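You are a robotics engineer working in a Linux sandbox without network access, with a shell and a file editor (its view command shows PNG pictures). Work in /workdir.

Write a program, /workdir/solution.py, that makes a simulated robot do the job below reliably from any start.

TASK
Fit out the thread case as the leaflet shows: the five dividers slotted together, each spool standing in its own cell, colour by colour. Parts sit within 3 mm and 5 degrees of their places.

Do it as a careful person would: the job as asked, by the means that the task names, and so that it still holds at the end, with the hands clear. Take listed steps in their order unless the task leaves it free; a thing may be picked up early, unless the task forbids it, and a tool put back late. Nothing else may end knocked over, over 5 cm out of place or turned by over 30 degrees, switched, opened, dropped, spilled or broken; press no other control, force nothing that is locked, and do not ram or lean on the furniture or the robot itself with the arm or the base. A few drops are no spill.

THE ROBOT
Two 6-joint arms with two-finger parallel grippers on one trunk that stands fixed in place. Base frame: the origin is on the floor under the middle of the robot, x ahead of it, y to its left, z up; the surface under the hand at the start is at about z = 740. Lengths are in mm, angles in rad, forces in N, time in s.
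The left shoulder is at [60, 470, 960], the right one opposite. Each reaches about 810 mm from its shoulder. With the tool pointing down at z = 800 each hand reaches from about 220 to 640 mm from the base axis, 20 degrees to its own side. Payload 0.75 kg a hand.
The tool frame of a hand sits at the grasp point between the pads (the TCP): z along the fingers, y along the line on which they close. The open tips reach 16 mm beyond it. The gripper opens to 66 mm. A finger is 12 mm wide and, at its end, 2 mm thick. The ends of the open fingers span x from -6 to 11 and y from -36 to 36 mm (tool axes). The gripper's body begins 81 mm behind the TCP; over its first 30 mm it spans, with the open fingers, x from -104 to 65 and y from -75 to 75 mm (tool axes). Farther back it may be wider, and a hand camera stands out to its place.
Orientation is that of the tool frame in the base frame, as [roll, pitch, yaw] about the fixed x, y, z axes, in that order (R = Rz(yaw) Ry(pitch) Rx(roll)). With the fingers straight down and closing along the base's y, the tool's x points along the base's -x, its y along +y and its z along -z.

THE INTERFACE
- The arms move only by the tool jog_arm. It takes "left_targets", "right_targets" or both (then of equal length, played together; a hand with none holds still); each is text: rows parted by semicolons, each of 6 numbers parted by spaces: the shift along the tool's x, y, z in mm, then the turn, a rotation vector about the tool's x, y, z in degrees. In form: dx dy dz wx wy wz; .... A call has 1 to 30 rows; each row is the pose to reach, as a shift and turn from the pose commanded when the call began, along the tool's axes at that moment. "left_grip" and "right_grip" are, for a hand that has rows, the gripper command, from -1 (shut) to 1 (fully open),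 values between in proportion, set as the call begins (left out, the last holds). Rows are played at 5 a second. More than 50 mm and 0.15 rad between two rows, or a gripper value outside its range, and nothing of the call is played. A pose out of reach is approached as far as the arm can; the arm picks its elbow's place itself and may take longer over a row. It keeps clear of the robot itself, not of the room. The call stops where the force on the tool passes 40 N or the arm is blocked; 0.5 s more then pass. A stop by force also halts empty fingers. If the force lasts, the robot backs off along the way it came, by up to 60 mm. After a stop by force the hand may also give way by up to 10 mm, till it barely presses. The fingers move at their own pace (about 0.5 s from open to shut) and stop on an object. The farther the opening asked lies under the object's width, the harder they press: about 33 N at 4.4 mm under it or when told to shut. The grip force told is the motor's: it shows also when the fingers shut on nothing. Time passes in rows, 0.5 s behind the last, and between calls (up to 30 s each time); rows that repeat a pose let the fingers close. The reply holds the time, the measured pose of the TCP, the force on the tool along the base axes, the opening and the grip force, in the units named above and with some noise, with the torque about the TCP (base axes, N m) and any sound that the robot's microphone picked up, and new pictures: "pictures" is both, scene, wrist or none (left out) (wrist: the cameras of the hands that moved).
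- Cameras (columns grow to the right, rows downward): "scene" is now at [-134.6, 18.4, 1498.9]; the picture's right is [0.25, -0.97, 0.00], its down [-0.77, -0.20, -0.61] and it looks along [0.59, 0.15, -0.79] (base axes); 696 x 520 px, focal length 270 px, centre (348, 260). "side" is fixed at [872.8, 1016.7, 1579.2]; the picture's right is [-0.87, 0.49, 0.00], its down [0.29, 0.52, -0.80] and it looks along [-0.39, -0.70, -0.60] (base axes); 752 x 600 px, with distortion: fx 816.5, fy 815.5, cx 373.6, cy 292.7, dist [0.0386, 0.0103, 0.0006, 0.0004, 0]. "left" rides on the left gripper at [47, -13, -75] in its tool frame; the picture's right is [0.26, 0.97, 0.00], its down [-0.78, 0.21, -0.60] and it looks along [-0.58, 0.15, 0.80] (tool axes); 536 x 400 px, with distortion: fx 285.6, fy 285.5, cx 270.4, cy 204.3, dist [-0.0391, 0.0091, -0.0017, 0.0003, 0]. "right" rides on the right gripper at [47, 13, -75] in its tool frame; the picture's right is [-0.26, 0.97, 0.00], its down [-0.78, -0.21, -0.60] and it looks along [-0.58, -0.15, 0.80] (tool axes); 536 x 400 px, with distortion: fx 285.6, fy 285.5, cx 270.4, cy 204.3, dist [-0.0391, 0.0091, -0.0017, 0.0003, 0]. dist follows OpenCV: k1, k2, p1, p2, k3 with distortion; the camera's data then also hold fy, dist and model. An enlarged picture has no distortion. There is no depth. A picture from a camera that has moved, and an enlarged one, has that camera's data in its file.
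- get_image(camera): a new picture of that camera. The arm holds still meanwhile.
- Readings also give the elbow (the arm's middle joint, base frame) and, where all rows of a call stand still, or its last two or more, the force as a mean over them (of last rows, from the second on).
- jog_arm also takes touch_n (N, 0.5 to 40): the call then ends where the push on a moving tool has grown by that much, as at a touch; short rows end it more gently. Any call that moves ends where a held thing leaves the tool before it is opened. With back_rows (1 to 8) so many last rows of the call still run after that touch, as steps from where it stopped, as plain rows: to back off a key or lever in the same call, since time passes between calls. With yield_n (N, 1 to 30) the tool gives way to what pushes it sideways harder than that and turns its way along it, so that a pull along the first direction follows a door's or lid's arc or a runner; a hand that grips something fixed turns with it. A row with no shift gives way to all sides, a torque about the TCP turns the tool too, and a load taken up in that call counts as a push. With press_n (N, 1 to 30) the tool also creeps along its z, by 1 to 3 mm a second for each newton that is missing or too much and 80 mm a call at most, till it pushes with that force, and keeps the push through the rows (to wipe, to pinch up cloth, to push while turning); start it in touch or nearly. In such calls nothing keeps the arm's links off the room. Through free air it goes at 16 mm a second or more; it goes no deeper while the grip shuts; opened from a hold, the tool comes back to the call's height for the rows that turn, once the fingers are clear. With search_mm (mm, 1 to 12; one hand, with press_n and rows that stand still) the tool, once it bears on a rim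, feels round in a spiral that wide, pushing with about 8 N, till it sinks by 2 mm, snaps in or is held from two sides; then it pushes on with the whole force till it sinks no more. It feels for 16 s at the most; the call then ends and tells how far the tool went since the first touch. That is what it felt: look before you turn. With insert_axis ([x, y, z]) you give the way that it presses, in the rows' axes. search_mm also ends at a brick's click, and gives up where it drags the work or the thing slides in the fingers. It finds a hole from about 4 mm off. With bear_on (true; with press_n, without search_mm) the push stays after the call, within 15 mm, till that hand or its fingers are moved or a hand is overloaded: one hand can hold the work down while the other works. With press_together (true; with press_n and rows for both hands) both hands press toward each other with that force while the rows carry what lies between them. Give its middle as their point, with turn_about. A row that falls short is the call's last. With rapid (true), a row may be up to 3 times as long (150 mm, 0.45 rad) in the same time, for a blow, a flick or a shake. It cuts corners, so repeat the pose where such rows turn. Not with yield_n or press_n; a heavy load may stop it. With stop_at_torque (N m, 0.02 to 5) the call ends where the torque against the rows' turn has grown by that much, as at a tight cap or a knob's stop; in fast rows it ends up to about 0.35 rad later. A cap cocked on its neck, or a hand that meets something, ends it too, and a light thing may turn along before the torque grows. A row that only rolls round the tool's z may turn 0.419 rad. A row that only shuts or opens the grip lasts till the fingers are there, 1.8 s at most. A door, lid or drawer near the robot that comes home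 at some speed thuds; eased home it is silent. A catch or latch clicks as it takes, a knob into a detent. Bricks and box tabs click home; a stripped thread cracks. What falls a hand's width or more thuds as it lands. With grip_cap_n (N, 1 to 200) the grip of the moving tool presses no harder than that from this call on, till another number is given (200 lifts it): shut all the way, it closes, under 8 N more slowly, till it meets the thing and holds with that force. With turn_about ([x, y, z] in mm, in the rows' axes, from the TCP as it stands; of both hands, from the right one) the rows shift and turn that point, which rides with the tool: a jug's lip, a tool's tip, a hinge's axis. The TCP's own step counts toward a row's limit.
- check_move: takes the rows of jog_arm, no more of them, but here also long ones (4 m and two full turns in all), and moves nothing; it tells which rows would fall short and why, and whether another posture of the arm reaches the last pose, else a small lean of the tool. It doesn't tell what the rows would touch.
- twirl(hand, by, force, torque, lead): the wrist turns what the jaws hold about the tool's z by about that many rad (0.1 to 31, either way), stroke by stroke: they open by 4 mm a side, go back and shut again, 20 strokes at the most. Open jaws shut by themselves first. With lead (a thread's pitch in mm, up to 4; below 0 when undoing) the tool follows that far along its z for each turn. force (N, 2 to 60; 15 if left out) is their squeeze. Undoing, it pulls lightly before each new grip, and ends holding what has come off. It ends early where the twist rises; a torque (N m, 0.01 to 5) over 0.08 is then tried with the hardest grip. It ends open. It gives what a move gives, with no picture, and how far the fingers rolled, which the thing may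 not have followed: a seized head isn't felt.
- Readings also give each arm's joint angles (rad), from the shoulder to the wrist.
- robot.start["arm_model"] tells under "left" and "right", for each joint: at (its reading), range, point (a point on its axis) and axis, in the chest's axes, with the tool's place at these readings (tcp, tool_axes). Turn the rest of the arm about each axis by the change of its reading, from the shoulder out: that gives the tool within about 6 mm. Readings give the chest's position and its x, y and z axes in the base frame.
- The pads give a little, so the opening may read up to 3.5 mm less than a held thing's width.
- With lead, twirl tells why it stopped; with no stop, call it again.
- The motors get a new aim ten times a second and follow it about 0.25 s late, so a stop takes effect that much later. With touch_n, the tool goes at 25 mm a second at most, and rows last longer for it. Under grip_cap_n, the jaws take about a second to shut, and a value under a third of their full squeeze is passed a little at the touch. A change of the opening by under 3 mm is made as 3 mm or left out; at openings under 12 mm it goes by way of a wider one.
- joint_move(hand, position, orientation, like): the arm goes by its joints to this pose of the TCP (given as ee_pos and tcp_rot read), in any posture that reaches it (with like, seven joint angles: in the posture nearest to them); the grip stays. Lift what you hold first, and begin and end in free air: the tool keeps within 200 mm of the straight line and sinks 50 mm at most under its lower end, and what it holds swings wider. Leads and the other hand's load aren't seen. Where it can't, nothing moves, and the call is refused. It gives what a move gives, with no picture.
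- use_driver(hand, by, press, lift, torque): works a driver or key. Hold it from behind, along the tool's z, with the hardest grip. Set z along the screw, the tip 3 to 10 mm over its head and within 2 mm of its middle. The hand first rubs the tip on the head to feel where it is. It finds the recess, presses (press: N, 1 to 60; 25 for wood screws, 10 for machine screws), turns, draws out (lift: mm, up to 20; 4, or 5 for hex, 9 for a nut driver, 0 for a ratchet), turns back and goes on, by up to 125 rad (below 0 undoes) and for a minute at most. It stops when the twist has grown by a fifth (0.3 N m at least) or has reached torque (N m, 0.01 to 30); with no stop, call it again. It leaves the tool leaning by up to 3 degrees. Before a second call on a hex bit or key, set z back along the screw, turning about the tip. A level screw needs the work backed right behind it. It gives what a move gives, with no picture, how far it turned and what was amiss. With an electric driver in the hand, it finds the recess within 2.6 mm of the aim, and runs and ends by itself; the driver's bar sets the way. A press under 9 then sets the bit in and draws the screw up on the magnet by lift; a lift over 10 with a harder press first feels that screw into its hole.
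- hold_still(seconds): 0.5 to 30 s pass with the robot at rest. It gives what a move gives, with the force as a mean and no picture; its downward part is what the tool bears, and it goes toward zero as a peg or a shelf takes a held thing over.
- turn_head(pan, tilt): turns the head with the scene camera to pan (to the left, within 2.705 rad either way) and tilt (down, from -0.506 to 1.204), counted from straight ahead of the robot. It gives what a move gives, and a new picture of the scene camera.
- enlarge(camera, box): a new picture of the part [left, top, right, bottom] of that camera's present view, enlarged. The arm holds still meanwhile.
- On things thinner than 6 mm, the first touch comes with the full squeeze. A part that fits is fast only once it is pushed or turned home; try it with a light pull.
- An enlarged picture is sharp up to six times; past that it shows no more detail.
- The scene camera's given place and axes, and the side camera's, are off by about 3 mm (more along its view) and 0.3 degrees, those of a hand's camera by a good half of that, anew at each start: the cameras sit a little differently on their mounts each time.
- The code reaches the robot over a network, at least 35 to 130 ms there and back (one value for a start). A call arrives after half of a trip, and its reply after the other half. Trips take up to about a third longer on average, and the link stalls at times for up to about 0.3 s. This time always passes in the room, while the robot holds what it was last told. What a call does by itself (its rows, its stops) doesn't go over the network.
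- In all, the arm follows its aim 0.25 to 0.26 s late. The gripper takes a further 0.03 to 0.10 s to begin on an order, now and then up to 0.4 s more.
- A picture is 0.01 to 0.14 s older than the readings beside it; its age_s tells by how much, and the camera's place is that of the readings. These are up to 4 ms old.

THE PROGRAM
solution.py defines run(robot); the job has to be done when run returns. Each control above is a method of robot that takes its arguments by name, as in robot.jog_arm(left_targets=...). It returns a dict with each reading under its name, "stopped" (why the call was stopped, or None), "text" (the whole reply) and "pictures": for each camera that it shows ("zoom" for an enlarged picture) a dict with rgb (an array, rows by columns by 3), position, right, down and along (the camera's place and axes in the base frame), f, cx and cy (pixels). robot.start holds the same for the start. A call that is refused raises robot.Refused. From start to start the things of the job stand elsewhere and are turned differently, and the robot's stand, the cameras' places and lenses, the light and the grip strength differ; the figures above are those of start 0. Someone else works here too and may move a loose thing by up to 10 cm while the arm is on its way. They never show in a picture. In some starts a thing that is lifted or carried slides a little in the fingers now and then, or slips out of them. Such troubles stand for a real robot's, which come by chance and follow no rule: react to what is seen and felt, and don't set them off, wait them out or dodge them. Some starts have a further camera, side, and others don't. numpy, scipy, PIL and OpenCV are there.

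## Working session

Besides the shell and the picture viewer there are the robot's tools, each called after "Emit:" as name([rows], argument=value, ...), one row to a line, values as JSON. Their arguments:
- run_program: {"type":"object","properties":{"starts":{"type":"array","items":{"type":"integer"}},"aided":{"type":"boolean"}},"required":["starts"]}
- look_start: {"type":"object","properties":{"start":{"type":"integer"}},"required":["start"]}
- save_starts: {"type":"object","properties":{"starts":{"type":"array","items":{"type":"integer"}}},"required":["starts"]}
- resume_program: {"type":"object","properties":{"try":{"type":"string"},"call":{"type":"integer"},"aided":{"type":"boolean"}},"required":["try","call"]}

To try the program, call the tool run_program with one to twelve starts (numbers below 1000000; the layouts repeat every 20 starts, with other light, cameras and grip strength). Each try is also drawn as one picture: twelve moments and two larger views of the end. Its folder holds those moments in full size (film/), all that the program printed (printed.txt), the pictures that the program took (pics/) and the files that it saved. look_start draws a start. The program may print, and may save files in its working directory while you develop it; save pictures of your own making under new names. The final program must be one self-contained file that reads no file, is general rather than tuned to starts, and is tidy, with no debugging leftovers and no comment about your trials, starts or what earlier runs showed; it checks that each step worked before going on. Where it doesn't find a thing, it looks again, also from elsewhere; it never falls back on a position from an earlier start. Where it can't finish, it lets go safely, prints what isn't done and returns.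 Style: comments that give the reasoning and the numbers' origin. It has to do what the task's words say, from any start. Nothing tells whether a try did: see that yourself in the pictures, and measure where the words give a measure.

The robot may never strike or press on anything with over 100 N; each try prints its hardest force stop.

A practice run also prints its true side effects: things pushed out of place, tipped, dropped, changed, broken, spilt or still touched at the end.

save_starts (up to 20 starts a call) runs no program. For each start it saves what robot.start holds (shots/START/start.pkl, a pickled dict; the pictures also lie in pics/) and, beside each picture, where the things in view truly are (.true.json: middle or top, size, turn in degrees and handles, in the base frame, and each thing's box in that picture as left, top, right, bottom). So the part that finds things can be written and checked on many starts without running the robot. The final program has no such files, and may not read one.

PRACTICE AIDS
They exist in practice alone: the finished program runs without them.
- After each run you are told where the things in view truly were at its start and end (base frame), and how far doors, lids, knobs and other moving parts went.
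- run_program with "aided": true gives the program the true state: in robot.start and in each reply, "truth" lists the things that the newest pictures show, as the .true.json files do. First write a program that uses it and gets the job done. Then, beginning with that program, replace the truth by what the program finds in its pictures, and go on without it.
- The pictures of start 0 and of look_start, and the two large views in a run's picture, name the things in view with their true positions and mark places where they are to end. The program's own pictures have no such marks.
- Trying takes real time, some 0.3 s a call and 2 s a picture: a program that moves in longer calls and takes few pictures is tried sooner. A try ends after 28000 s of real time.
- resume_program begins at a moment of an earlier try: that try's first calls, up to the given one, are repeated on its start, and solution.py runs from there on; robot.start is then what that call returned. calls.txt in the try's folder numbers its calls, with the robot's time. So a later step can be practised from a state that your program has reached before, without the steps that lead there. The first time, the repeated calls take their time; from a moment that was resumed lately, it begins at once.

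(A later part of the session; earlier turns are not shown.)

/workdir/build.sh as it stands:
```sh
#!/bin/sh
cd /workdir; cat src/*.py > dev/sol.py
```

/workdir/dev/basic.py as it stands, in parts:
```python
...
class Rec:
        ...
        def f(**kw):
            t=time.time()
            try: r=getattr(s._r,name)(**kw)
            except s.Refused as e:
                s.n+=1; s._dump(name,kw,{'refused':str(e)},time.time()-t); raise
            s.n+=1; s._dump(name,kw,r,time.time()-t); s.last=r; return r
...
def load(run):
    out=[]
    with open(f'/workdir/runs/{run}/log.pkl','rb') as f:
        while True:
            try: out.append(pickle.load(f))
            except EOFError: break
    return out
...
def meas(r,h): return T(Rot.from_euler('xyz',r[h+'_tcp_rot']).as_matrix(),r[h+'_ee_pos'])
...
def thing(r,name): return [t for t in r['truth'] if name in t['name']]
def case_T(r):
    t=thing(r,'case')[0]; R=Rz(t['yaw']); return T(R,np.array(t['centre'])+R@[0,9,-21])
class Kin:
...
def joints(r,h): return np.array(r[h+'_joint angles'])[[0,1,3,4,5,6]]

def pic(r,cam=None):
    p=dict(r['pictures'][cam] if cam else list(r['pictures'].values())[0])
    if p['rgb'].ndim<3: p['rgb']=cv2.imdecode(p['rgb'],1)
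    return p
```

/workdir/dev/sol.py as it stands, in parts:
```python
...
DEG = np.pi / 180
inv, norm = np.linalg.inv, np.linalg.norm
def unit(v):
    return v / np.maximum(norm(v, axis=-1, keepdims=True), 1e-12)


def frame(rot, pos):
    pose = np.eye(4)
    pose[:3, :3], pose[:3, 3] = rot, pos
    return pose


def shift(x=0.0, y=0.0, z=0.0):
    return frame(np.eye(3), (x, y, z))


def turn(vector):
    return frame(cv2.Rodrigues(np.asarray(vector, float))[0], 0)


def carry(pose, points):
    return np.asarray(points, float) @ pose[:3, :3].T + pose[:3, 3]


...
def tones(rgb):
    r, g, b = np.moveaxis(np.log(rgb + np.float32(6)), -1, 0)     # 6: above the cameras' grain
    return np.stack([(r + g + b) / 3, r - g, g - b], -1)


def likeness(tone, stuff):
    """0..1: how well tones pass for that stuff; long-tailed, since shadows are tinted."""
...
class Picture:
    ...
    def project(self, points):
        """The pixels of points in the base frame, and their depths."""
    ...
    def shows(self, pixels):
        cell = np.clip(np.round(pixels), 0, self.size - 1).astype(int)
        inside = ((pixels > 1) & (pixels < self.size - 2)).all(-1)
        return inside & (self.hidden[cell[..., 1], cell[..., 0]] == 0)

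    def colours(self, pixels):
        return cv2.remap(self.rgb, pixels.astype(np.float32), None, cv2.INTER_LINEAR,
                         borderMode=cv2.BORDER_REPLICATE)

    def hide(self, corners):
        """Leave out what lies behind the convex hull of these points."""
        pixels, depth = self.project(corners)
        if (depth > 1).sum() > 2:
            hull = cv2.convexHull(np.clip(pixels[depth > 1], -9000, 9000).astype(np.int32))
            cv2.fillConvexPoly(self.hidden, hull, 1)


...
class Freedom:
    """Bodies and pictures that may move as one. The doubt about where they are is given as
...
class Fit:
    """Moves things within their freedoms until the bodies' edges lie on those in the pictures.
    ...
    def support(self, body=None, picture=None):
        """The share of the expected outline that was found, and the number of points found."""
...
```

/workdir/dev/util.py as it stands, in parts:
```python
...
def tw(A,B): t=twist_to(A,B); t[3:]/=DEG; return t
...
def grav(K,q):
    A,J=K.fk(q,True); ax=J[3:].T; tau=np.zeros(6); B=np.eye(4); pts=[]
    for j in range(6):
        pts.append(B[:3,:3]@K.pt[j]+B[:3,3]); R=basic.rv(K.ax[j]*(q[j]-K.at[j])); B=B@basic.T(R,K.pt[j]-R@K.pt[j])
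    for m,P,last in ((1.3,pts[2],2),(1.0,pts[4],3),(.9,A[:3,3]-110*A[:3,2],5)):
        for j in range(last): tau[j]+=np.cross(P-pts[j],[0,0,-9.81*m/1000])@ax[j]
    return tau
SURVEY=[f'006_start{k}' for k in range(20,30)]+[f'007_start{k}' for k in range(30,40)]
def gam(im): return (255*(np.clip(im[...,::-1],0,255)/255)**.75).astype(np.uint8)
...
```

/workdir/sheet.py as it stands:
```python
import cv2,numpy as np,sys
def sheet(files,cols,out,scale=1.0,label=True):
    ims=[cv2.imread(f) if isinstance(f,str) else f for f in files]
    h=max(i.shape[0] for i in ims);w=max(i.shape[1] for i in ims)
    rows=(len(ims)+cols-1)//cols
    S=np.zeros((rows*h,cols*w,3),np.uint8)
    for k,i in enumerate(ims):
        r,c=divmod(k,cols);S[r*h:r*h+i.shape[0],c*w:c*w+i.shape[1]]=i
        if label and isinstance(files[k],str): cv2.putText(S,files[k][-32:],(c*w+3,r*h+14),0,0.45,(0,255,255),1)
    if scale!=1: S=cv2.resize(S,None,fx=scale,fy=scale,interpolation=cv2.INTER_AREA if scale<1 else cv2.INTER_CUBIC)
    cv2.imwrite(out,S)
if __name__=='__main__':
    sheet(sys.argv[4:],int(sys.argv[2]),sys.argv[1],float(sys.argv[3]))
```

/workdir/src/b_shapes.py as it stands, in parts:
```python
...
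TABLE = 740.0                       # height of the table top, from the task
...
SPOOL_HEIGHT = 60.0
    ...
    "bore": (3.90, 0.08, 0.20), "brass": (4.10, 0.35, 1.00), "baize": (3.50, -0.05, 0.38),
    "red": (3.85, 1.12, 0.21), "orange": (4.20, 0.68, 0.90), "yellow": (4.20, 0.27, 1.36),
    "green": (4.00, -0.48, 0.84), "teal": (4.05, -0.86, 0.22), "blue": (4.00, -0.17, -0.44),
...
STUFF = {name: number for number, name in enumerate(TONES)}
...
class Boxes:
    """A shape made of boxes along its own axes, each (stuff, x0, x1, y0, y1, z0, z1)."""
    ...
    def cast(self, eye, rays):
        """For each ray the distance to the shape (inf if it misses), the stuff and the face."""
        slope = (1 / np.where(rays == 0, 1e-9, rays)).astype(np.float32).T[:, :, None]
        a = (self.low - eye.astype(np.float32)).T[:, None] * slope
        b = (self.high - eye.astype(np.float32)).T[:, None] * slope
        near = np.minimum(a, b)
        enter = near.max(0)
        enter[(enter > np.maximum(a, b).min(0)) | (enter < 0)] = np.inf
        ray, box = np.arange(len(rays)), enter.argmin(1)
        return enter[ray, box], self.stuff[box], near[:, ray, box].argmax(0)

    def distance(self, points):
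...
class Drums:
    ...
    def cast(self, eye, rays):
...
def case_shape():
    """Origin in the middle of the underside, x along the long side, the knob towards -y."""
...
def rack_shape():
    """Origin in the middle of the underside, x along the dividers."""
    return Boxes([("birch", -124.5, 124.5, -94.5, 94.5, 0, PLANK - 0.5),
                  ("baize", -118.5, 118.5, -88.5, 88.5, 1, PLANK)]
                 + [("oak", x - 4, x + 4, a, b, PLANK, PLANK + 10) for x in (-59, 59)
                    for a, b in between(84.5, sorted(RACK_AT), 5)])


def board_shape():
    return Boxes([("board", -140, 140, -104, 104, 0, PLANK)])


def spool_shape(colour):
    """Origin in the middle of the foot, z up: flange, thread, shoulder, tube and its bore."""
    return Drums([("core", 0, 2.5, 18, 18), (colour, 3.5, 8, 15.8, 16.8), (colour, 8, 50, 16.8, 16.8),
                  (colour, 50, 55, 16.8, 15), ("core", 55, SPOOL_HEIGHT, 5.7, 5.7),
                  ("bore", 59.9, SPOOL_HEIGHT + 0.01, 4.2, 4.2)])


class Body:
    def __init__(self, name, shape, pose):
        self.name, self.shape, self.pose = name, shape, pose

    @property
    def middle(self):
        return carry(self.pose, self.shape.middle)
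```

View /workdir/v/a.png

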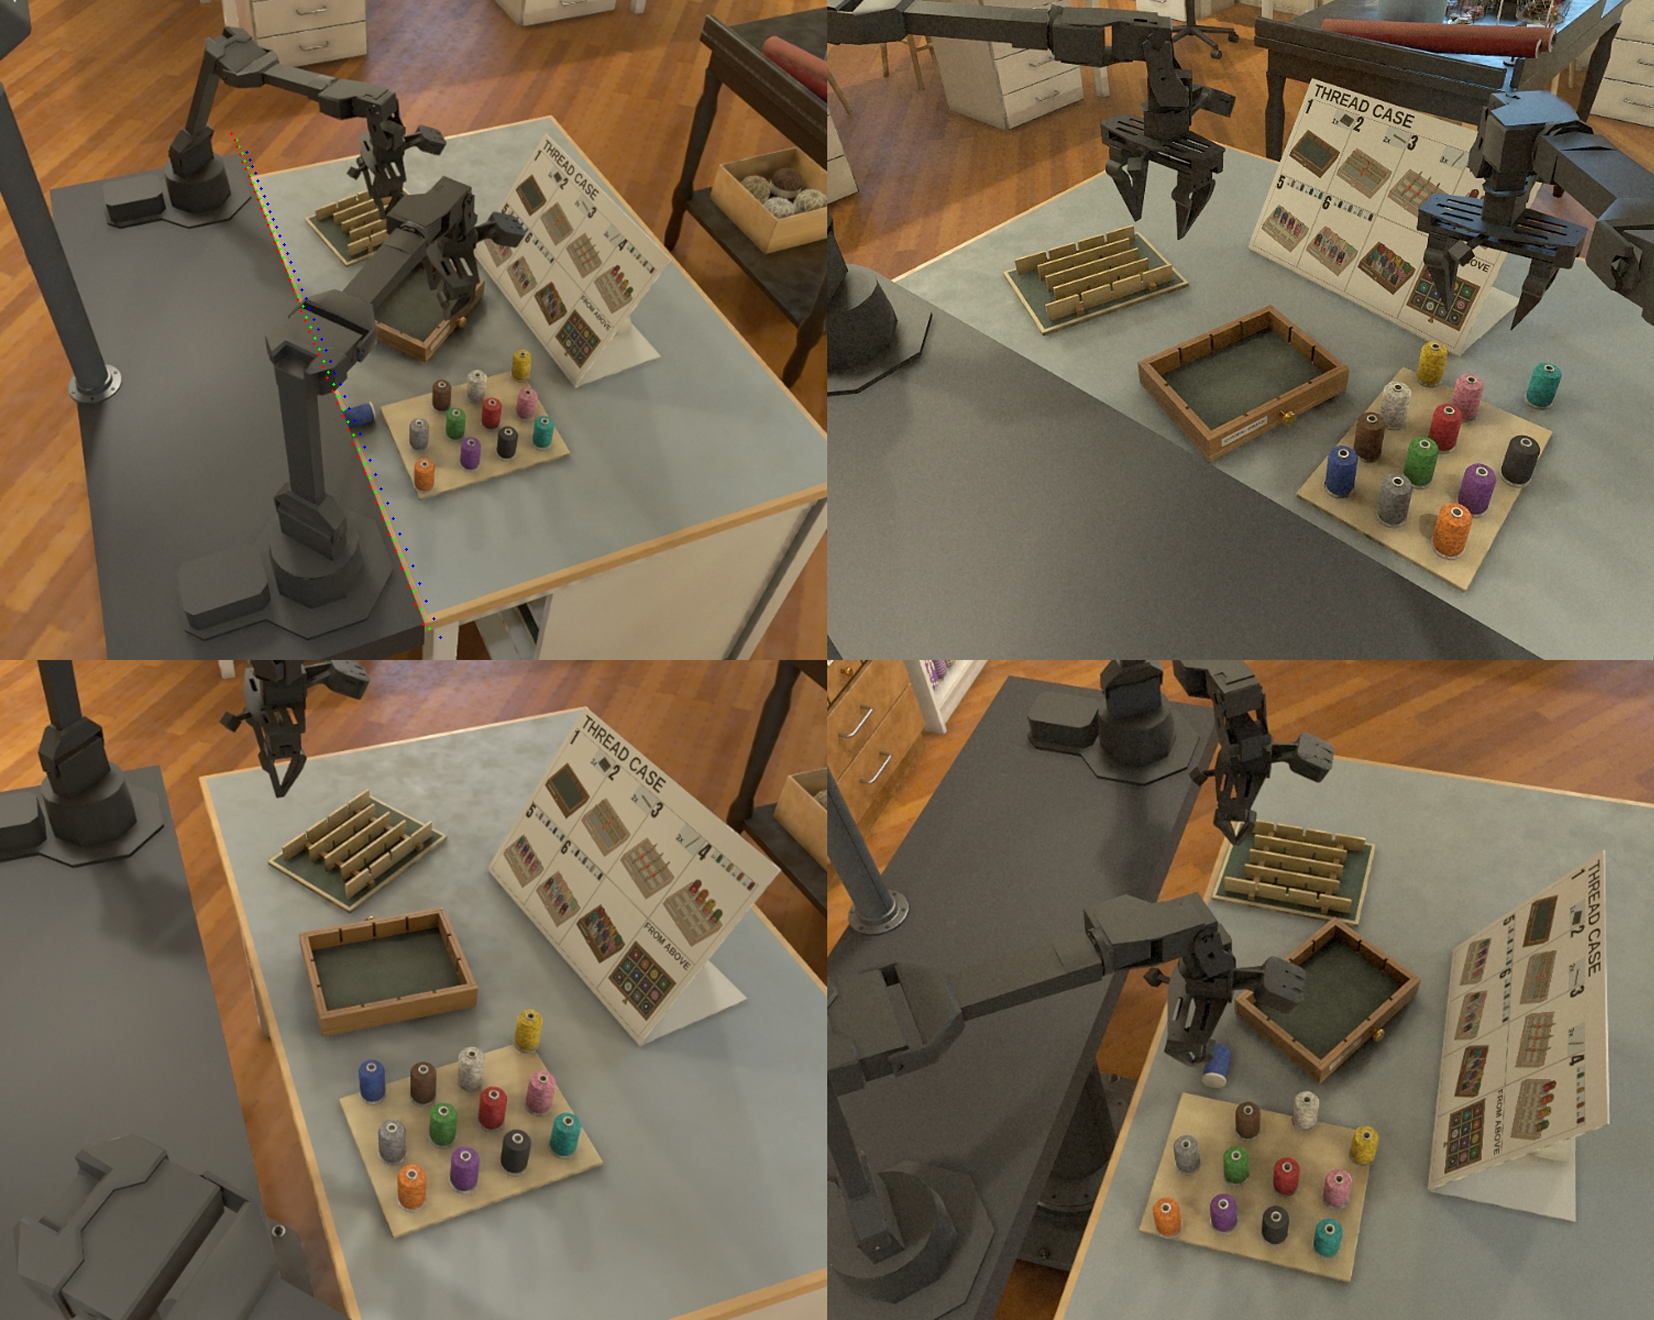

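```bash
cd /workdir && rm -f v/*.png
cat > src/d_arm.py <<'E'
# ---------------------------------------------------------------------------------------------
# The arms. They are soft and their readings are some degrees off, so each keeps two models: how
# its joints trail their commands, and where the hand truly is at given readings.
# ---------------------------------------------------------------------------------------------

UPPER_ARM, FOREARM, HAND = np.array([59.55, 0, 300]), 300.0, 199.75      # from arm_model
# Well inside the joints' ranges, and away from a straight elbow or wrist, where the least shift
# of the tool would swing the joints far.
LOWEST = np.array([-2.6, -1.50, 0.42, -1.50, 0.12, -2.92])
HIGHEST = np.array([2.6, 1.19, 3.02, 1.50, 2.10, 2.92])


def spin(axis, angles):
    """Rotation matrices about the y (1) or z (2) axis."""
    a, b = (axis + 1) % 3, (axis + 2) % 3
    rot = np.zeros(np.shape(angles) + (3, 3))
    rot[..., axis, axis] = 1
    rot[..., a, a] = rot[..., b, b] = np.cos(angles)
    rot[..., b, a], rot[..., a, b] = np.sin(angles), -np.sin(angles)
    return rot


def chain(q):
    """From the shoulder: the tool's pose, and for each joint its axis and a point on it."""
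    swung = spin(2, q[0])
    bent = swung @ spin(1, q[1] + q[2])
    rolled = bent @ spin(2, q[3])
    tool = rolled @ spin(1, q[4]) @ spin(2, q[5])
    elbow = swung @ spin(1, q[1]) @ UPPER_ARM
    wrist = elbow + FOREARM * bent[:, 2]
    axes = np.array([Z, swung[:, 1], swung[:, 1], bent[:, 2], rolled[:, 1], tool[:, 2]])
    return frame(tool, wrist + HAND * tool[:, 2]), axes, np.array([0 * Z] * 2 + [elbow] + [wrist] * 3)


def unchain(poses):
    """The joint angles, elbow up, for tool poses from the shoulder."""
    wrist = poses[..., :3, 3] - HAND * poses[..., :3, 2]
    span, upper = norm(wrist, axis=-1), norm(UPPER_ARM)
    drop = np.arccos(wrist[..., 2] / span)
    above, below = (np.arccos(np.clip((span ** 2 + a ** 2 - b ** 2) / (2 * span * a), -1, 1))
                    for a, b in ((upper, FOREARM), (FOREARM, upper)))
    swing = np.arctan2(wrist[..., 1], wrist[..., 0])
    shoulder = drop - above - np.arctan2(UPPER_ARM[0], UPPER_ARM[2])
    rest = spin(1, -drop - below) @ spin(2, -swing) @ poses[..., :3, :3]
    return np.stack([swing, shoulder, drop + below - shoulder,
                     np.arctan2(rest[..., 1, 2], rest[..., 0, 2]),
                     np.arccos(np.clip(rest[..., 2, 2], -1, 1)),
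                     np.arctan2(rest[..., 2, 1], -rest[..., 2, 0])], -1)


def burden(q):
    """The torque (N m) of the arm's weight on each joint, for about a kilogram a link."""
    upper, fore = np.sin(q[..., 1] + 0.2), np.sin(q[..., 1] + q[..., 2])
    steep = np.cos(q[..., 1] + q[..., 2])
    (c3, c4), (s3, s4) = (np.moveaxis(f(q[..., 3:5]), -1, 0) for f in (np.cos, np.sin))
    elbow = 5.6 * fore + 0.8 * (fore * c4 + steep * c3 * s4)
    return np.stack([0 * fore, 9.6 * upper + elbow, elbow, -0.8 * fore * s3 * s4,
                     0.8 * (steep * s4 + fore * c3 * c4), 0 * fore], -1)


def hand_pieces(side, width):
    """The hand as blocks of 2 x 2 x 2 corners in the tool frame, from the task and pictures."""
    lens = -13 if side == "left" else 13
    rings = [[(z, -x, x, s * width / 2, s * (width / 2 + thick)) for z, x, thick in pair]
             for s in (-1, 1)
             for pair in (((16, 5, 1.5), (0, 9, 7)), ((0, 9, 7), (-45, 20, 24)),
                          ((-45, 29, 25), (-81, 27, 42)))]
    rings += [[(z, *across) for z in depth] for depth, across in (
        ((-81, -105), (-25, 25, -75, 75)),                  # the fingers' rail
        ((-70, -100), (25, 65, lens - 15, lens + 15)),      # the camera
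        ((-100, -165), (-135, -25, -35, 35)),               # the housing opposite
        ((-105, -230), (-30, 30, -35, 35)))]                # the wrist
    return np.array([[[[(x, y, ring[0]) for y in ring[3:]] for x in ring[1:3]] for ring in pair]
                     for pair in rings], float)


E
./build.sh; cat > dev/s1.py <<'E'
from util import *
ims=[]
for k in (0,1,2,3):
    L=load(SURVEY[k]); r=L[0][3]
    for h,sg in (('left',1),('right',-1)):
        M=meas(r,h); q=unchain(shift(-60,-470*sg,-960)@M)
        if k==1: print(q,joints(r,h),burden(q+[0,0,0,.5,-.4,0]),grav(Kin(r,h),joints(r,h)+[0,0,0,-.5*sg,-.4,0]),tw(shift(60,470*sg,960)@chain(q)[0],M))
        s=Picture(pic(r,'side')); im=cv2.resize(gam(s.rgb*1.5),None,fx=2,fy=2)
        for P in hand_pieces(h,66): cv2.polylines(im,[cv2.convexHull((s.project(carry(M,P.reshape(-1,3)))[0]*2).astype(np.int32))],True,(0,255,0),1)
        u=s.project(carry(M,[0,0,-90]))[0][0]*2
        ims.append(cv2.getRectSubPix(im,(440,440),tuple(u)))
sheet(ims,4,'/workdir/v/a.png',1)
for n in (3,4,5,6): print(tw(Picture(pic(L[n][3])).pose,Picture(pic(L[3][3])).pose)*10,pic(L[n][3])['f'],L[n][2])
E
cd dev && python s1.py
```

```text
[-0.89  0.22  1.45  0.    1.48 -0.89] [0.89 0.23 1.45 0.   1.49 0.89] [ 0.    9.83  5.87 -0.34  0.25  0.  ] [0.   9.78 5.86 0.33 0.25 0.  ] [ 0.  0.  0.  0.  0. -0.]
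[0.64 0.29 1.42 0.   1.45 0.63] [0.64 0.29 1.42 0.   1.45 0.63] [ 0.   10.4   5.85 -0.33  0.25  0.  ] [ 0.   10.37  5.84 -0.33  0.24  0.  ] [ 0.  0.  0.  0. -0. -0.]
[0. 0. 0. 0. 0. 0.] 295.4 {'pan': 0, 'tilt': 0.9}
[1. 0. 0. 0. 0. 0.] 1669.4 {'camera': 'scene', 'box': [268, 206, 390, 298]}
[ 1.    0.    0.    0.   -0.    0.03] 1500.5 {'camera': 'scene', 'box': [174, 226, 311, 328]}
[ 1.    0.    0.    0.   -0.    0.03] 909.6 {'camera': 'scene', 'box': [355, 179, 581, 330]}
```

View /workdir/v/a.png

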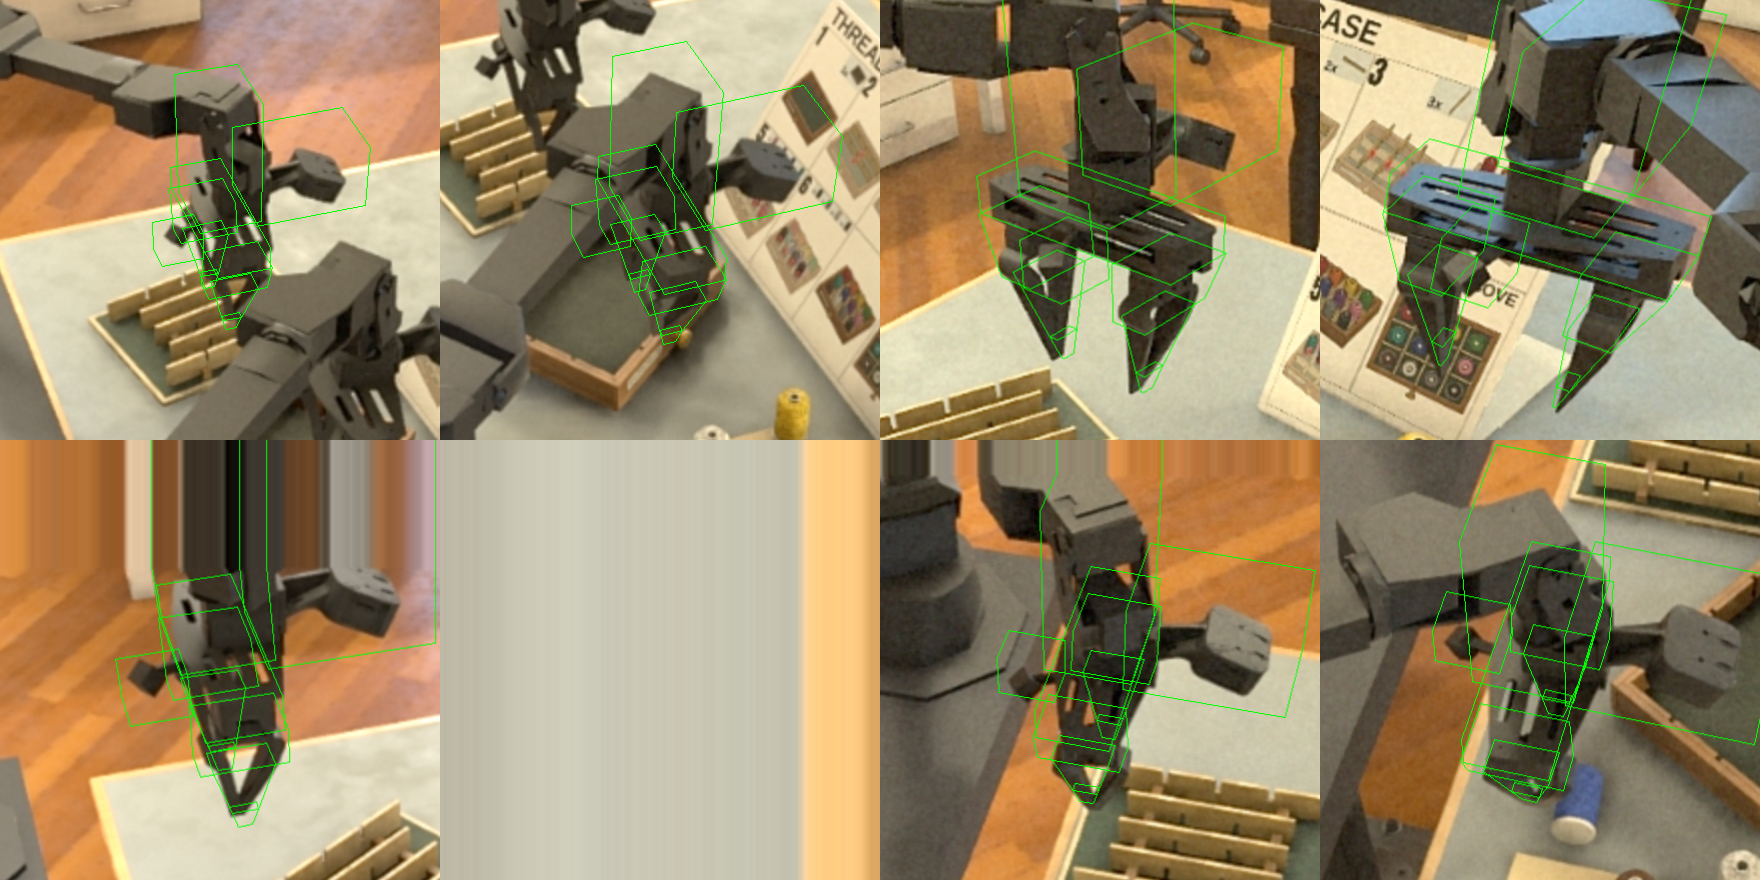

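```bash
cd /workdir && rm -f v/*.png && python - <<'E'
s=open('src/d_arm.py').read()
s=s.replace("(-25, 25, -75, 75)","(-28, 28, -75, 75)").replace("((-70, -100), (25,","((-68, -95), (25,").replace("((-100, -165), (-135, -25, -35, 35))","((-95, -142), (-114, -25, -25, 25))")
open('src/d_arm.py','w').write(s)
s=open('src/b_shapes.py').read()
s=s.replace('''def spool_shape(colour):''','''LEANING = shift(z=5) @ turn(Y * 30 * DEG)       # how the leaflet stands on its foot


def leaflet_shape():
    """An A3 card, origin in the middle of its lower edge, with its eight drawings as patches."""
    return Boxes([("paper", 0, 12, -212, 212, -3, 303)]
                 + [("ink", -0.1, 1, y - 40, y + 40, z - 25, z + 25)
                    for y in (-152, -51, 51, 152) for z in (60, 188)])


def spool_shape(colour):''')
s=s.replace('''    "red": (3.85''','''    "paper": (4.75, 0.08, 0.27), "ink": (4.15, 0.20, 0.42), "robot": (3.80, 0.05, 0.10),
    "red": (3.85''')
a=s.index('class Body')
s=s[:a]+'''LYING = shift(-SPOOL_HEIGHT / 2, 0, 18) @ turn(Y * 91.4 * DEG)    # on its flange and its shoulder
HALF_TURN = turn(Z * np.pi)


class Body:
    def __init__(self, name, shape, pose=None, on=None):
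        self.name, self.shape, self.pose = name, shape, pose
        self.on = on                # the body or arm that carries it; None for the table

    @property
    def middle(self):
        return carry(self.pose, self.shape.middle)

    def distance(self, points):
        return self.shape.distance(carry(inv(self.pose), np.atleast_2d(points)))


# The deck that the arms stand on; it juts out over the table's edge.
DECK = Body("deck", Boxes([("robot", -300, 181, -640, 640, 788, 834)]
                         + [("robot", -30, 150, y - 90, y + 90, 834, 1000) for y in (-470, 470)]),
            np.eye(4))


'''
open('src/b_shapes.py','w').write(s)
E
cat > src/c_gfind.py <<'E'
# ---------------------------------------------------------------------------------------------
# Finding: where would a part explain the colours that the known things leave unexplained?
# ---------------------------------------------------------------------------------------------

class TopView:
    """Pictures from one camera, laid out on the plane of the table."""

    STEP = 4.0

    def __init__(self, pictures):
        self.pictures, self.eye = pictures, pictures[0].pose[:3, 3]
        self.points = np.stack(np.meshgrid(np.arange(60, 1400, self.STEP),
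                                           np.arange(-900, 900, self.STEP), TABLE, indexing="ij"),
                               -1)[:, :, 0]
        size = self.points.shape[:2]
        self.tone, self.rough = np.zeros(size + (3,), np.float32) + 4, np.zeros(size, np.float32)
        self.seen = np.zeros(size, bool)
        for picture in pictures:
            pixels, depth = picture.project(self.points.reshape(-1, 3))
            pixels = np.clip(pixels, -9, 9000).reshape(*size, 2).astype(np.float32)
            shown = picture.shows(pixels) & (depth.reshape(size) > 30)
            tone = tones(cv2.GaussianBlur(picture.rgb, None, 1))
            grain = abs(tone[..., 0] - cv2.GaussianBlur(tone[..., 0], None, 2.5))
            rough = cv2.GaussianBlur(grain, None, 2) / np.median(grain)
            for layer, image in ((self.tone, tone), (self.rough, rough)):
                layer[shown] = cv2.remap(image, pixels, None, cv2.INTER_LINEAR)[shown]
            self.seen |= shown

    def table(self):
        """The outline of the largest patch that has the table's colour."""
        like = (self.seen & (likeness(self.tone, STUFF["table"]) > 0.45)).astype(np.uint8)
        patches = cv2.findContours(cv2.morphologyEx(like, cv2.MORPH_OPEN, np.ones((5, 5))),
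                                   cv2.RETR_EXTERNAL, cv2.CHAIN_APPROX_SIMPLE)[0]
        hull = cv2.convexHull(max(patches, key=cv2.contourArea))[:, 0]
        return self.points[hull[:, 1], hull[:, 0], :2].astype(np.float32)

    def explain(self, bodies):
        """Note how well these bodies and the bare table account for each point."""
        rays = unit(self.points[self.seen] - self.eye)
        stuff = np.zeros(self.seen.shape, int)
        stuff[self.seen] = cast(bodies, self.eye, rays)[1]
        # The table and the board are smooth, which tells them from grey and white thread.
        smooth = np.isin(stuff, (STUFF["table"], STUFF["board"]))
        self.explained = likeness(self.tone, stuff) / (1 + smooth * (self.rough / 3) ** 4)
        self.explained[np.isin(stuff, (STUFF["paper"], STUFF["ink"]))] = 1

    def guesses(self, shape, rests, count):
        """The likeliest poses of a shape: each is one of the rests, shifted over the table."""
        half = int(1.7 * shape.radius / self.STEP)      # room for its slanted outline
        block = max(32, half)                           # within a block it looks about the same
        gain = {stuff: np.pad(self.seen * np.log((likeness(self.tone, stuff) + 0.1)
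                                                 / (self.explained + 0.1)), 3 * half).astype(np.float32)
                for stuff in set(shape.stuff)}
        around = np.arange(-half, half + 1) * self.STEP
        around = np.stack(np.meshgrid(around, around, 0, indexing="ij"), -1).reshape(-1, 3)
        found = []
        for i, j in itertools.product(range(20, 210, block), range(50, 400, block)):
            sites = self.points[i:i + block, j:j + block]
            site = sites[len(sites) // 2, sites.shape[1] // 2]
            for rest in rests if self.seen[i:i + block + half, j:j + block].any() else ():
                pose = shift(*site) @ rest
                sight = carry(pose, shape.middle) - self.eye
                off = np.round((self.eye + sight * (TABLE - self.eye[2]) / sight[2] - site) / self.STEP)
                rays = unit(site + off * self.STEP + around - self.eye)
                stuff = cast([Body("", shape, pose)], self.eye, rays)[1].reshape(2 * half + 1, -1)
                a, b = np.clip(off[:2], -2 * half, 2 * half).astype(int) + (i, j) + 2 * half
                window = np.s_[a:a + len(sites) + 2 * half, b:b + sites.shape[1] + 2 * half]
                score = sum(cv2.matchTemplate(gain[s][window], np.float32(stuff == s), cv2.TM_CCORR)
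                            for s in gain)
                peaks = (score == cv2.dilate(score, np.ones((7, 7)))) & (score > 5)
                found += [(s, shift(*p) @ rest) for s, p in zip(score[peaks], sites[peaks])]
        return [pose for _, pose in sorted(found, key=lambda guess: -guess[0])[:count]]


E
./build.sh; cat > dev/s1.py <<'E'
from util import *
ims=[]
for k in range(20):
    L=load(SURVEY[k]); r=L[0][3]; P=[Picture(pic(L[n][3])) for n in (3,7,5,4,6)]
    for p in P: p.hide([(x,y,834) for x in (-50,183) for y in (-900,900)])
    t=time.time(); V=TopView(P); B=[]; out=[]
    D=thing(r,'divider'); S=thing(r,'spool')
    truth={'case':case_T(r),'rack':shift(*np.mean([t['centre'] for t in D],0))@turn(Z*D[0]['yaw']*DEG),'board':shift(*(np.array(S[0]['centre'])+S[3]['centre'])/2)@turn(Z*(S[0]['yaw']+90)*DEG)}
    for name,sh in (('case',case_shape()),('rack',rack_shape()),('board',board_shape())):
        V.explain(B); G=V.guesses(sh,[turn(Z*a*DEG) for a in range(0,180,10)],3)
        e=tw(G[0],truth[name]); out.append(np.r_[e[:2],(e[5]+90)%180-90].round()); B.append(Body(name,sh,G[0]))
    t1=time.time()-t
    V.explain(B); sh=leaflet_shape(); G=V.guesses(sh,[turn(Z*a*DEG)@LEANING for a in range(-30,31,3)],1)
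    print(k,*out,round(t1,1),round(time.time()-t,1))
    im=gam(P[0].rgb).copy(); cv2.polylines(im,[P[0].project(carry(G[0],[(0,-212,0),(0,212,0),(0,212,303),(0,-212,303)]))[0].round().astype(np.int32)],True,(0,0,255))
    T=V.table(); cv2.polylines(im,[P[0].project(np.c_[T,0*T[:,0]+740])[0].round().astype(np.int32)],True,(0,255,0)); ims.append(im[70:360,110:590])
sheet(ims,4,'/workdir/v/a.png',.9)
E
cd dev && python s1.py
```

```text
0 [237. 673. -47.] [ 4.  0. -3.] [ 348. -406.    0.] 14.6 22.6
1 [ 528. -767.  -72.] [5. 1. 2.] [4. 4. 0.] 15.2 22.6
2 [ 477. -787.  -87.] [ 8. -1. -2.] [ 217. -405.   -3.] 15.0 22.4
3 [ 420. -760.   31.] [ 2. -3.  0.] [ 2. -2.  0.] 15.5 23.2
4 [ 5. -2.  0.] [ 0. -6. -4.] [524.  94. -80.] 15.2 22.7
5 [ 499. -755.  -13.] [7. 2. 1.] [ 4. -2.  0.] 15.5 23.3
6 [472. 692. -41.] [-1.  4.  0.] [ 384. -397.   -9.] 14.3 21.8
7 [480. 837.   9.] [ 1. -4.  5.] [472. 120.  61.] 15.0 22.1
8 [425. 778.  30.] [ 5. -5. -5.] [10. -2.  0.] 15.1 22.7
9 [221. 671. -75.] [ 2. -6. -1.] [ 4. -2.  0.] 15.5 23.3
10 [274. 759. -16.] [ 3. -3.  1.] [ 383. -395.   -2.] 15.8 23.4
11 [ 501. -725.   77.] [-4. -2. -2.] [478. 190.  27.] 14.6 21.9
12 [ 481. -799.   10.] [  3. -18.   4.] [526. 140.  86.] 15.0 22.0
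13 [308. 730. -82.] [-2. -3.  5.] [514. 110. -90.] 14.6 21.9
14 [351. 723.  89.] [ 6.  5. -2.] [2. 6. 0.] 15.0 22.5
15 [259. 750.  84.] [ -1. -11.  -4.] [500. 246.  71.] 14.7 21.7
16 [ 539. -691.  -11.] [ 2. -1. -2.] [486. 230.  83.] 14.4 21.1
17 [ 536. -715.   -3.] [-3. -8.  3.] [512. 198.  60.] 16.4 24.3
18 [410. 715.   3.] [ -7. -11.   2.] [-8. -6.  0.] 15.8 23.2
19 [543. 698.  32.] [ 9. -6. -3.] [ 382. -406.    0.] 16.8 25.0
```

View /workdir/v/a.png

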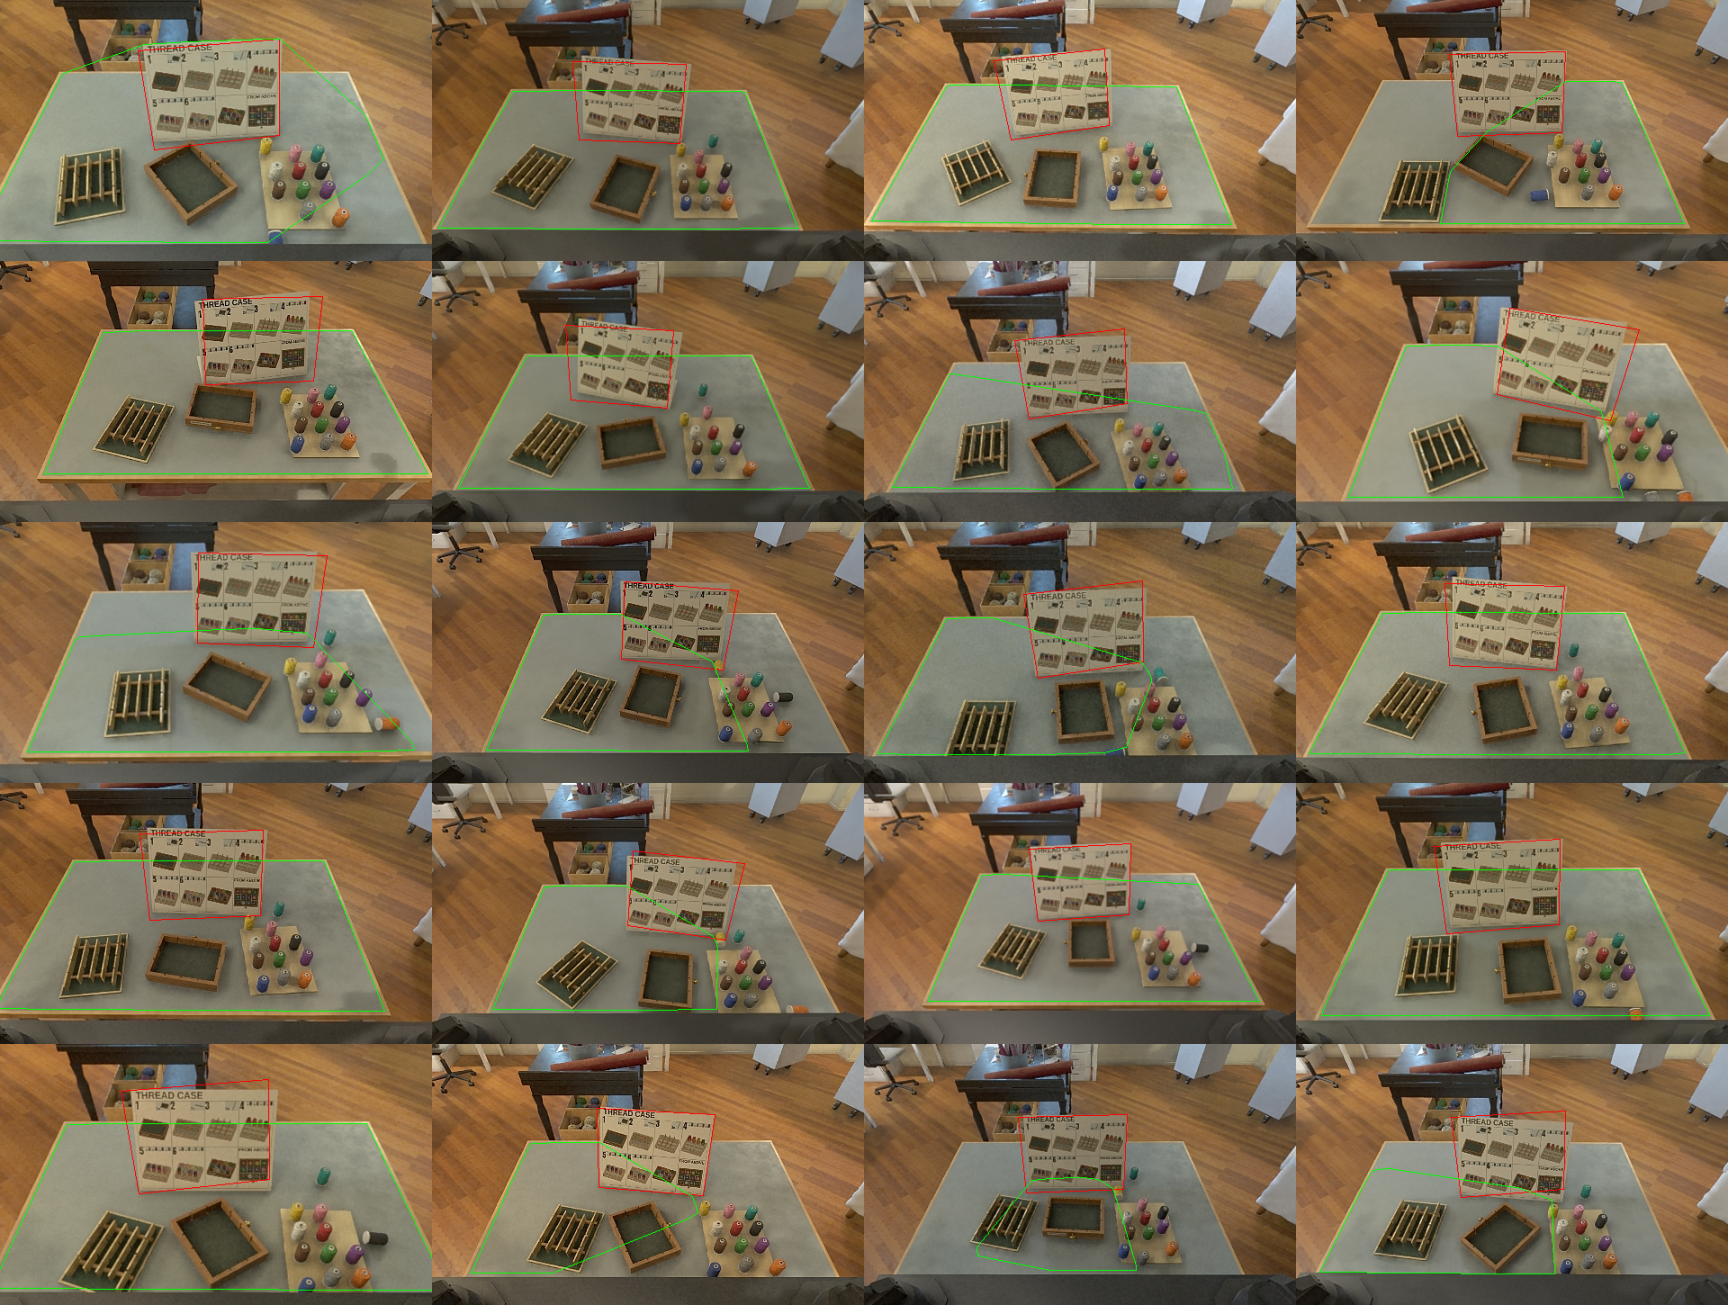

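```bash
cd /workdir && rm -f v/*.png && cat > dev/s2.py <<'E'
from util import *
L=load(SURVEY[0]); p=Picture(pic(L[7][3])); F=shift(605.5,-8.9,745)@turn(Z*.082)@turn(Y*.54)
zs=np.arange(0,303.);ys=np.arange(-212,212.)
g=np.stack(np.meshgrid([0],ys,zs,indexing='ij'),-1)[0]; t=tones(p.colours(p.project(carry(F,g.reshape(-1,3)))[0].reshape(len(ys),len(zs),2)))
t=cv2.GaussianBlur(t,None,1.5); m=cv2.morphologyEx(cv2.morphologyEx(np.uint8(t[...,0]<np.percentile(t[...,0],70)-.25),cv2.MORPH_CLOSE,np.ones((4,4))),cv2.MORPH_OPEN,np.ones((9,9)))
n,lab,st,c=cv2.connectedComponentsWithStats(m)
for i in range(1,n):
    if st[i,4]>400: P=g[lab==i][:,1:]; print(P.mean(0),P.std(0)*1.73,np.median(t[lab==i],0))
print(np.median(t[m==0],0))
E
cd dev && python s2.py
```

```text
[-150.42   68.78] [46.63 36.63] [3.83 0.09 0.4 ]
[-151.56  190.49] [39.53 29.56] [4.4  0.1  0.35]
[-49.12  71.66] [40.94 26.97] [3.86 0.2  0.42]
[-49.45 189.85] [40.11 26.19] [4.37 0.12 0.35]
[52.3  59.44] [40.19 26.13] [4.38 0.13 0.33]
[ 52.12 191.38] [40.08 25.89] [4.35 0.14 0.36]
[ 23.39 287.61] [14.75  9.65] [4.31 0.05 0.31]
[153.41  59.16] [40.05 26.11] [4.37 0.12 0.33]
[153.41 191.37] [40.59 26.56] [3.77 0.15 0.39]
[150.55 287.8 ] [20.53  9.24] [4.31 0.04 0.29]
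[4.89 0.04 0.24]
```

```bash
cd /workdir && rm -f v/*.png && python - <<'E'
s=open('src/b_shapes.py').read()
a=s.index('    return Boxes([("paper"'); b=s.index('def spool_shape')
s=s[:a]+'''    drawings = [(-151, 69, 46, 36), (-50, 72, 40, 26), (52, 59, 40, 26), (153, 59, 40, 26)]
    drawings += [(y, 191, 40, 26) for y in (-151, -50, 52, 153)]
    return Boxes([("paper", 0, 8, -212, 212, -2, 303)]
                 + [("ink", -0.1, 1, y - w, y + w, z - h, z + h) for y, z, w, h in drawings],
                 plain=("ink",))


'''+s[b:]
s=s.replace('"paper": (4.75, 0.08, 0.27), "ink": (4.15, 0.20, 0.42)','"paper": (4.80, 0.08, 0.27), "ink": (4.10, 0.17, 0.39)')
s=s.replace('''        slope = (1 / np.where(rays == 0, 1e-9, rays)).astype(np.float32).T[:, :, None]
        a = (self.low - eye.astype(np.float32)).T[:, None] * slope
        b = (self.high - eye.astype(np.float32)).T[:, None] * slope
        near = np.minimum(a, b)
        enter = near.max(0)
        enter[(enter > np.maximum(a, b).min(0)) | (enter < 0)] = np.inf
        ray, box = np.arange(len(rays)), enter.argmin(1)
        return enter[ray, box], self.stuff[box], near[:, ray, box].argmax(0)
''','''        slope = np.ascontiguousarray(1 / np.where(rays == 0, 1e-9, rays).T, np.float32)[:, None]
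        a, b = (np.ascontiguousarray((ends - eye).T, np.float32)[..., None] * slope
                for ends in (self.low, self.high))
        near = np.minimum(a, b)
        enter = near.max(0)
        enter[(enter > np.maximum(a, b).min(0)) | (enter < 0)] = np.inf
        ray, box = np.arange(len(rays)), enter.argmin(0)
        return enter[box, ray], self.stuff[box], near[:, box, ray].argmax(0)
''')
open('src/b_shapes.py','w').write(s)
E
cat > src/c_gfind.py <<'E'
# ---------------------------------------------------------------------------------------------
# Finding: where would a part explain the colours that the known things leave unexplained?
# ---------------------------------------------------------------------------------------------

class TopView:
    """Pictures from one camera, laid out on the plane of the table in steps of so many mm."""

    def __init__(self, pictures, step):
        self.eye, self.step = pictures[0].pose[:3, 3], step
        self.points = self.grid(np.arange(60, 1400, step), np.arange(-900, 900, step)) + Z * TABLE
        size = self.points.shape[:2]
        self.tone, self.rough = np.full(size + (3,), 4, np.float32), np.zeros(size, np.float32)
        self.seen = np.zeros(size, bool)
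        for picture in pictures:
            pixels, depth = picture.project(self.points.reshape(-1, 3))
            pixels = np.clip(pixels, -9, 9000).reshape(*size, 2).astype(np.float32)
            shown = picture.shows(pixels) & (depth.reshape(size) > 30)
            tone = tones(cv2.GaussianBlur(picture.rgb, None, 1))
            grain = abs(tone[..., 0] - cv2.GaussianBlur(tone[..., 0], None, 2.5))
            rough = cv2.GaussianBlur(grain, None, 2) / np.median(grain)
            for layer, image in ((self.tone, tone), (self.rough, rough)):
                layer[shown] = cv2.remap(image, pixels, None, cv2.INTER_LINEAR)[shown]
            self.seen |= shown

    @staticmethod
    def grid(xs, ys):
        return np.stack(np.meshgrid(xs, ys, 0.0, indexing="ij"), -1)[:, :, 0]

    def table(self):
        """The table top: the rectangle round all large, light patches of hardly any colour."""
        light, red, yellow = np.moveaxis(self.tone, -1, 0)
        like = self.seen & (light > 4.0) & (abs(red) < 0.15) & (yellow < 0.33)
        like = cv2.morphologyEx(np.uint8(like & (self.points[..., 0] < 850)), cv2.MORPH_OPEN, None)
        _, patch, figures, _ = cv2.connectedComponentsWithStats(like)
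        large = (figures[:, cv2.CC_STAT_AREA] * self.step ** 2 > 250 ** 2)[patch] & (like > 0)
        middle, (a, b), angle = cv2.minAreaRect(np.float32(self.points[large, :2]))
        return Body("table", Boxes([("table", -a / 2, a / 2, -b / 2, b / 2, -900, 900)]),
                    shift(*middle, TABLE) @ turn(Z * angle * DEG))

    def guesses(self, shape, rests, known, table, count):
        """The likeliest poses of a shape: each is one of the rests, shifted over the table."""
        stuff = np.zeros(self.seen.shape, int)
        stuff[self.seen] = cast(known, self.eye, unit(self.points[self.seen] - self.eye))[1]
        # The table and the board are smooth, which tells them from grey and white thread.
        smooth = np.isin(stuff, (STUFF["table"], STUFF["board"]))
        explained = likeness(self.tone, stuff) / (1 + smooth * (self.rough / 3) ** 4)
        beyond = table.distance(self.points.reshape(-1, 3)).reshape(stuff.shape)
        explained[np.isin(stuff, (STUFF["paper"], STUFF["ink"]))] = 1
        explained[beyond > 0] = 0.6
        half = int(1.3 * shape.radius / self.step) + 4          # room for its slanted outline
        gain = {s: np.pad(self.seen * np.log((likeness(self.tone, s) + 0.1) / (explained + 0.1)),
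                          3 * half).astype(np.float32) for s in set(shape.stuff)}
        around = self.grid(*[np.arange(-half, half + 1) * self.step] * 2).reshape(-1, 3)
        allowed = (beyond < 25) & (self.points[..., 0] < 860) & (abs(self.points[..., 1]) < 720)
        found, block = [], 32                   # within a block the shape looks about the same
        for i, j in itertools.product(*(range(k.min(), k.max(), block) for k in allowed.nonzero())):
            sites = self.points[i:i + block, j:j + block]
            site = sites[len(sites) // 2, sites.shape[1] // 2]
            for rest in rests if self.seen[i:i + block + half, j:j + block].any() else ():
                pose = shift(*site) @ rest
                sight = carry(pose, shape.middle) - self.eye
                off = np.round((self.eye + sight * (TABLE - self.eye[2]) / sight[2] - site) / self.step)
                rays = unit(site + off * self.step + around - self.eye)
                stuff = cast([Body("", shape, pose)], self.eye, rays)[1].reshape(2 * half + 1, -1)
                a, b = np.clip(off[:2], -2 * half, 2 * half).astype(int) + (i, j) + 2 * half
                window = np.s_[a:a + len(sites) + 2 * half, b:b + sites.shape[1] + 2 * half]
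                score = sum(cv2.matchTemplate(gain[s][window], np.float32(stuff == s), cv2.TM_CCORR)
                            for s in gain) * allowed[i:i + block, j:j + block]
                peaks = (score == cv2.dilate(score, np.ones((7, 7)))) & (score > 5)
                found += [(s, shift(*p) @ rest) for s, p in zip(score[peaks], sites[peaks])]
        return [pose for _, pose in sorted(found, key=lambda guess: -guess[0])[:count]]


E
./build.sh; cat > dev/s1.py <<'E'
from util import *
ims=[]
for k in range(20):
    L=load(SURVEY[k]); r=L[0][3]; P=[Picture(pic(L[n][3])) for n in (3,7,5,4,6)]
    for p in P: p.hide([(x,y,834) for x in (-50,183) for y in (-900,900)])
    t=time.time(); V=TopView(P,8); B=[]; out=[]; tb=V.table()
    D=thing(r,'divider'); S=thing(r,'spool')
    truth={'case':case_T(r),'rack':shift(*np.mean([t['centre'] for t in D],0))@turn(Z*D[0]['yaw']*DEG),'board':shift(*(np.array(S[0]['centre'])+S[3]['centre'])/2)@turn(Z*(S[0]['yaw']+90)*DEG)}
    for name,sh in (('case',case_shape()),('rack',rack_shape()),('board',board_shape())):
        G=V.guesses(sh,[turn(Z*a*DEG) for a in range(0,180,10)],B,tb,3)
        e=tw(G[0],truth[name]); out.append(np.r_[e[:2],(e[5]+90)%180-90].round()); B.append(Body(name,sh,G[0]))
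        if name=='rack':
            sh=leaflet_shape(); lf=Body('l',sh,V.guesses(sh,[turn(Z*a*DEG)@LEANING for a in range(-32,33,4)],B,tb,1)[0]); B.append(lf)
            f=Fit([(P[1],[lf])],B,[Freedom([lf],shift(*lf.pose[:3,3]),(10,10,0),(0,0,3))],20,8); out.append(round(f.support()[0],2))
    print(k,*out,round(time.time()-t,1))
    im=gam(P[0].rgb).copy(); cv2.polylines(im,[P[0].project(carry(lf.pose,[(0,-212,0),(0,212,0),(0,212,303),(0,-212,303)]))[0].round().astype(np.int32)],True,(0,0,255))
    T=carry(tb.pose,tb.shape.high[0]*np.array([(1,1,0),(1,-1,0),(-1,-1,0),(-1,1,0)])); cv2.polylines(im,[P[0].project(T)[0].round().astype(np.int32)],True,(0,255,0)); ims.append(im[70:360,110:590])
sheet(ims,5,'/workdir/v/a.png',.7)
E
cd dev && python s1.py
```

```text
0 [ 5. -3.  3.] [ 4.  4. -3.] 0.58 [ 4. -2.  0.] 2.6
1 [ 4.  1. -2.] [ 5. -3.  2.] 0.55 [4. 4. 0.] 2.6
2 [ 9. -3.  3.] [ 8.  3. -2.] 0.55 [-3. -1. -3.] 2.8
3 [8. 0. 1.] [ 6. -3.  0.] 0.55 [ 2. -2.  0.] 2.8Traceback (most recent call last):
  File "/workdir/dev/s1.py", line 11, in <module>
    e=tw(G[0],truth[name]); out.append(np.r_[e[:2],(e[5]+90)%180-90].round()); B.append(Body(name,sh,G[0]))
         ~^^^
IndexError: list index out of range
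```

View /workdir/v/a.png

```text
The path /workdir/v/a.png does not exist. Please provide a valid path.
```

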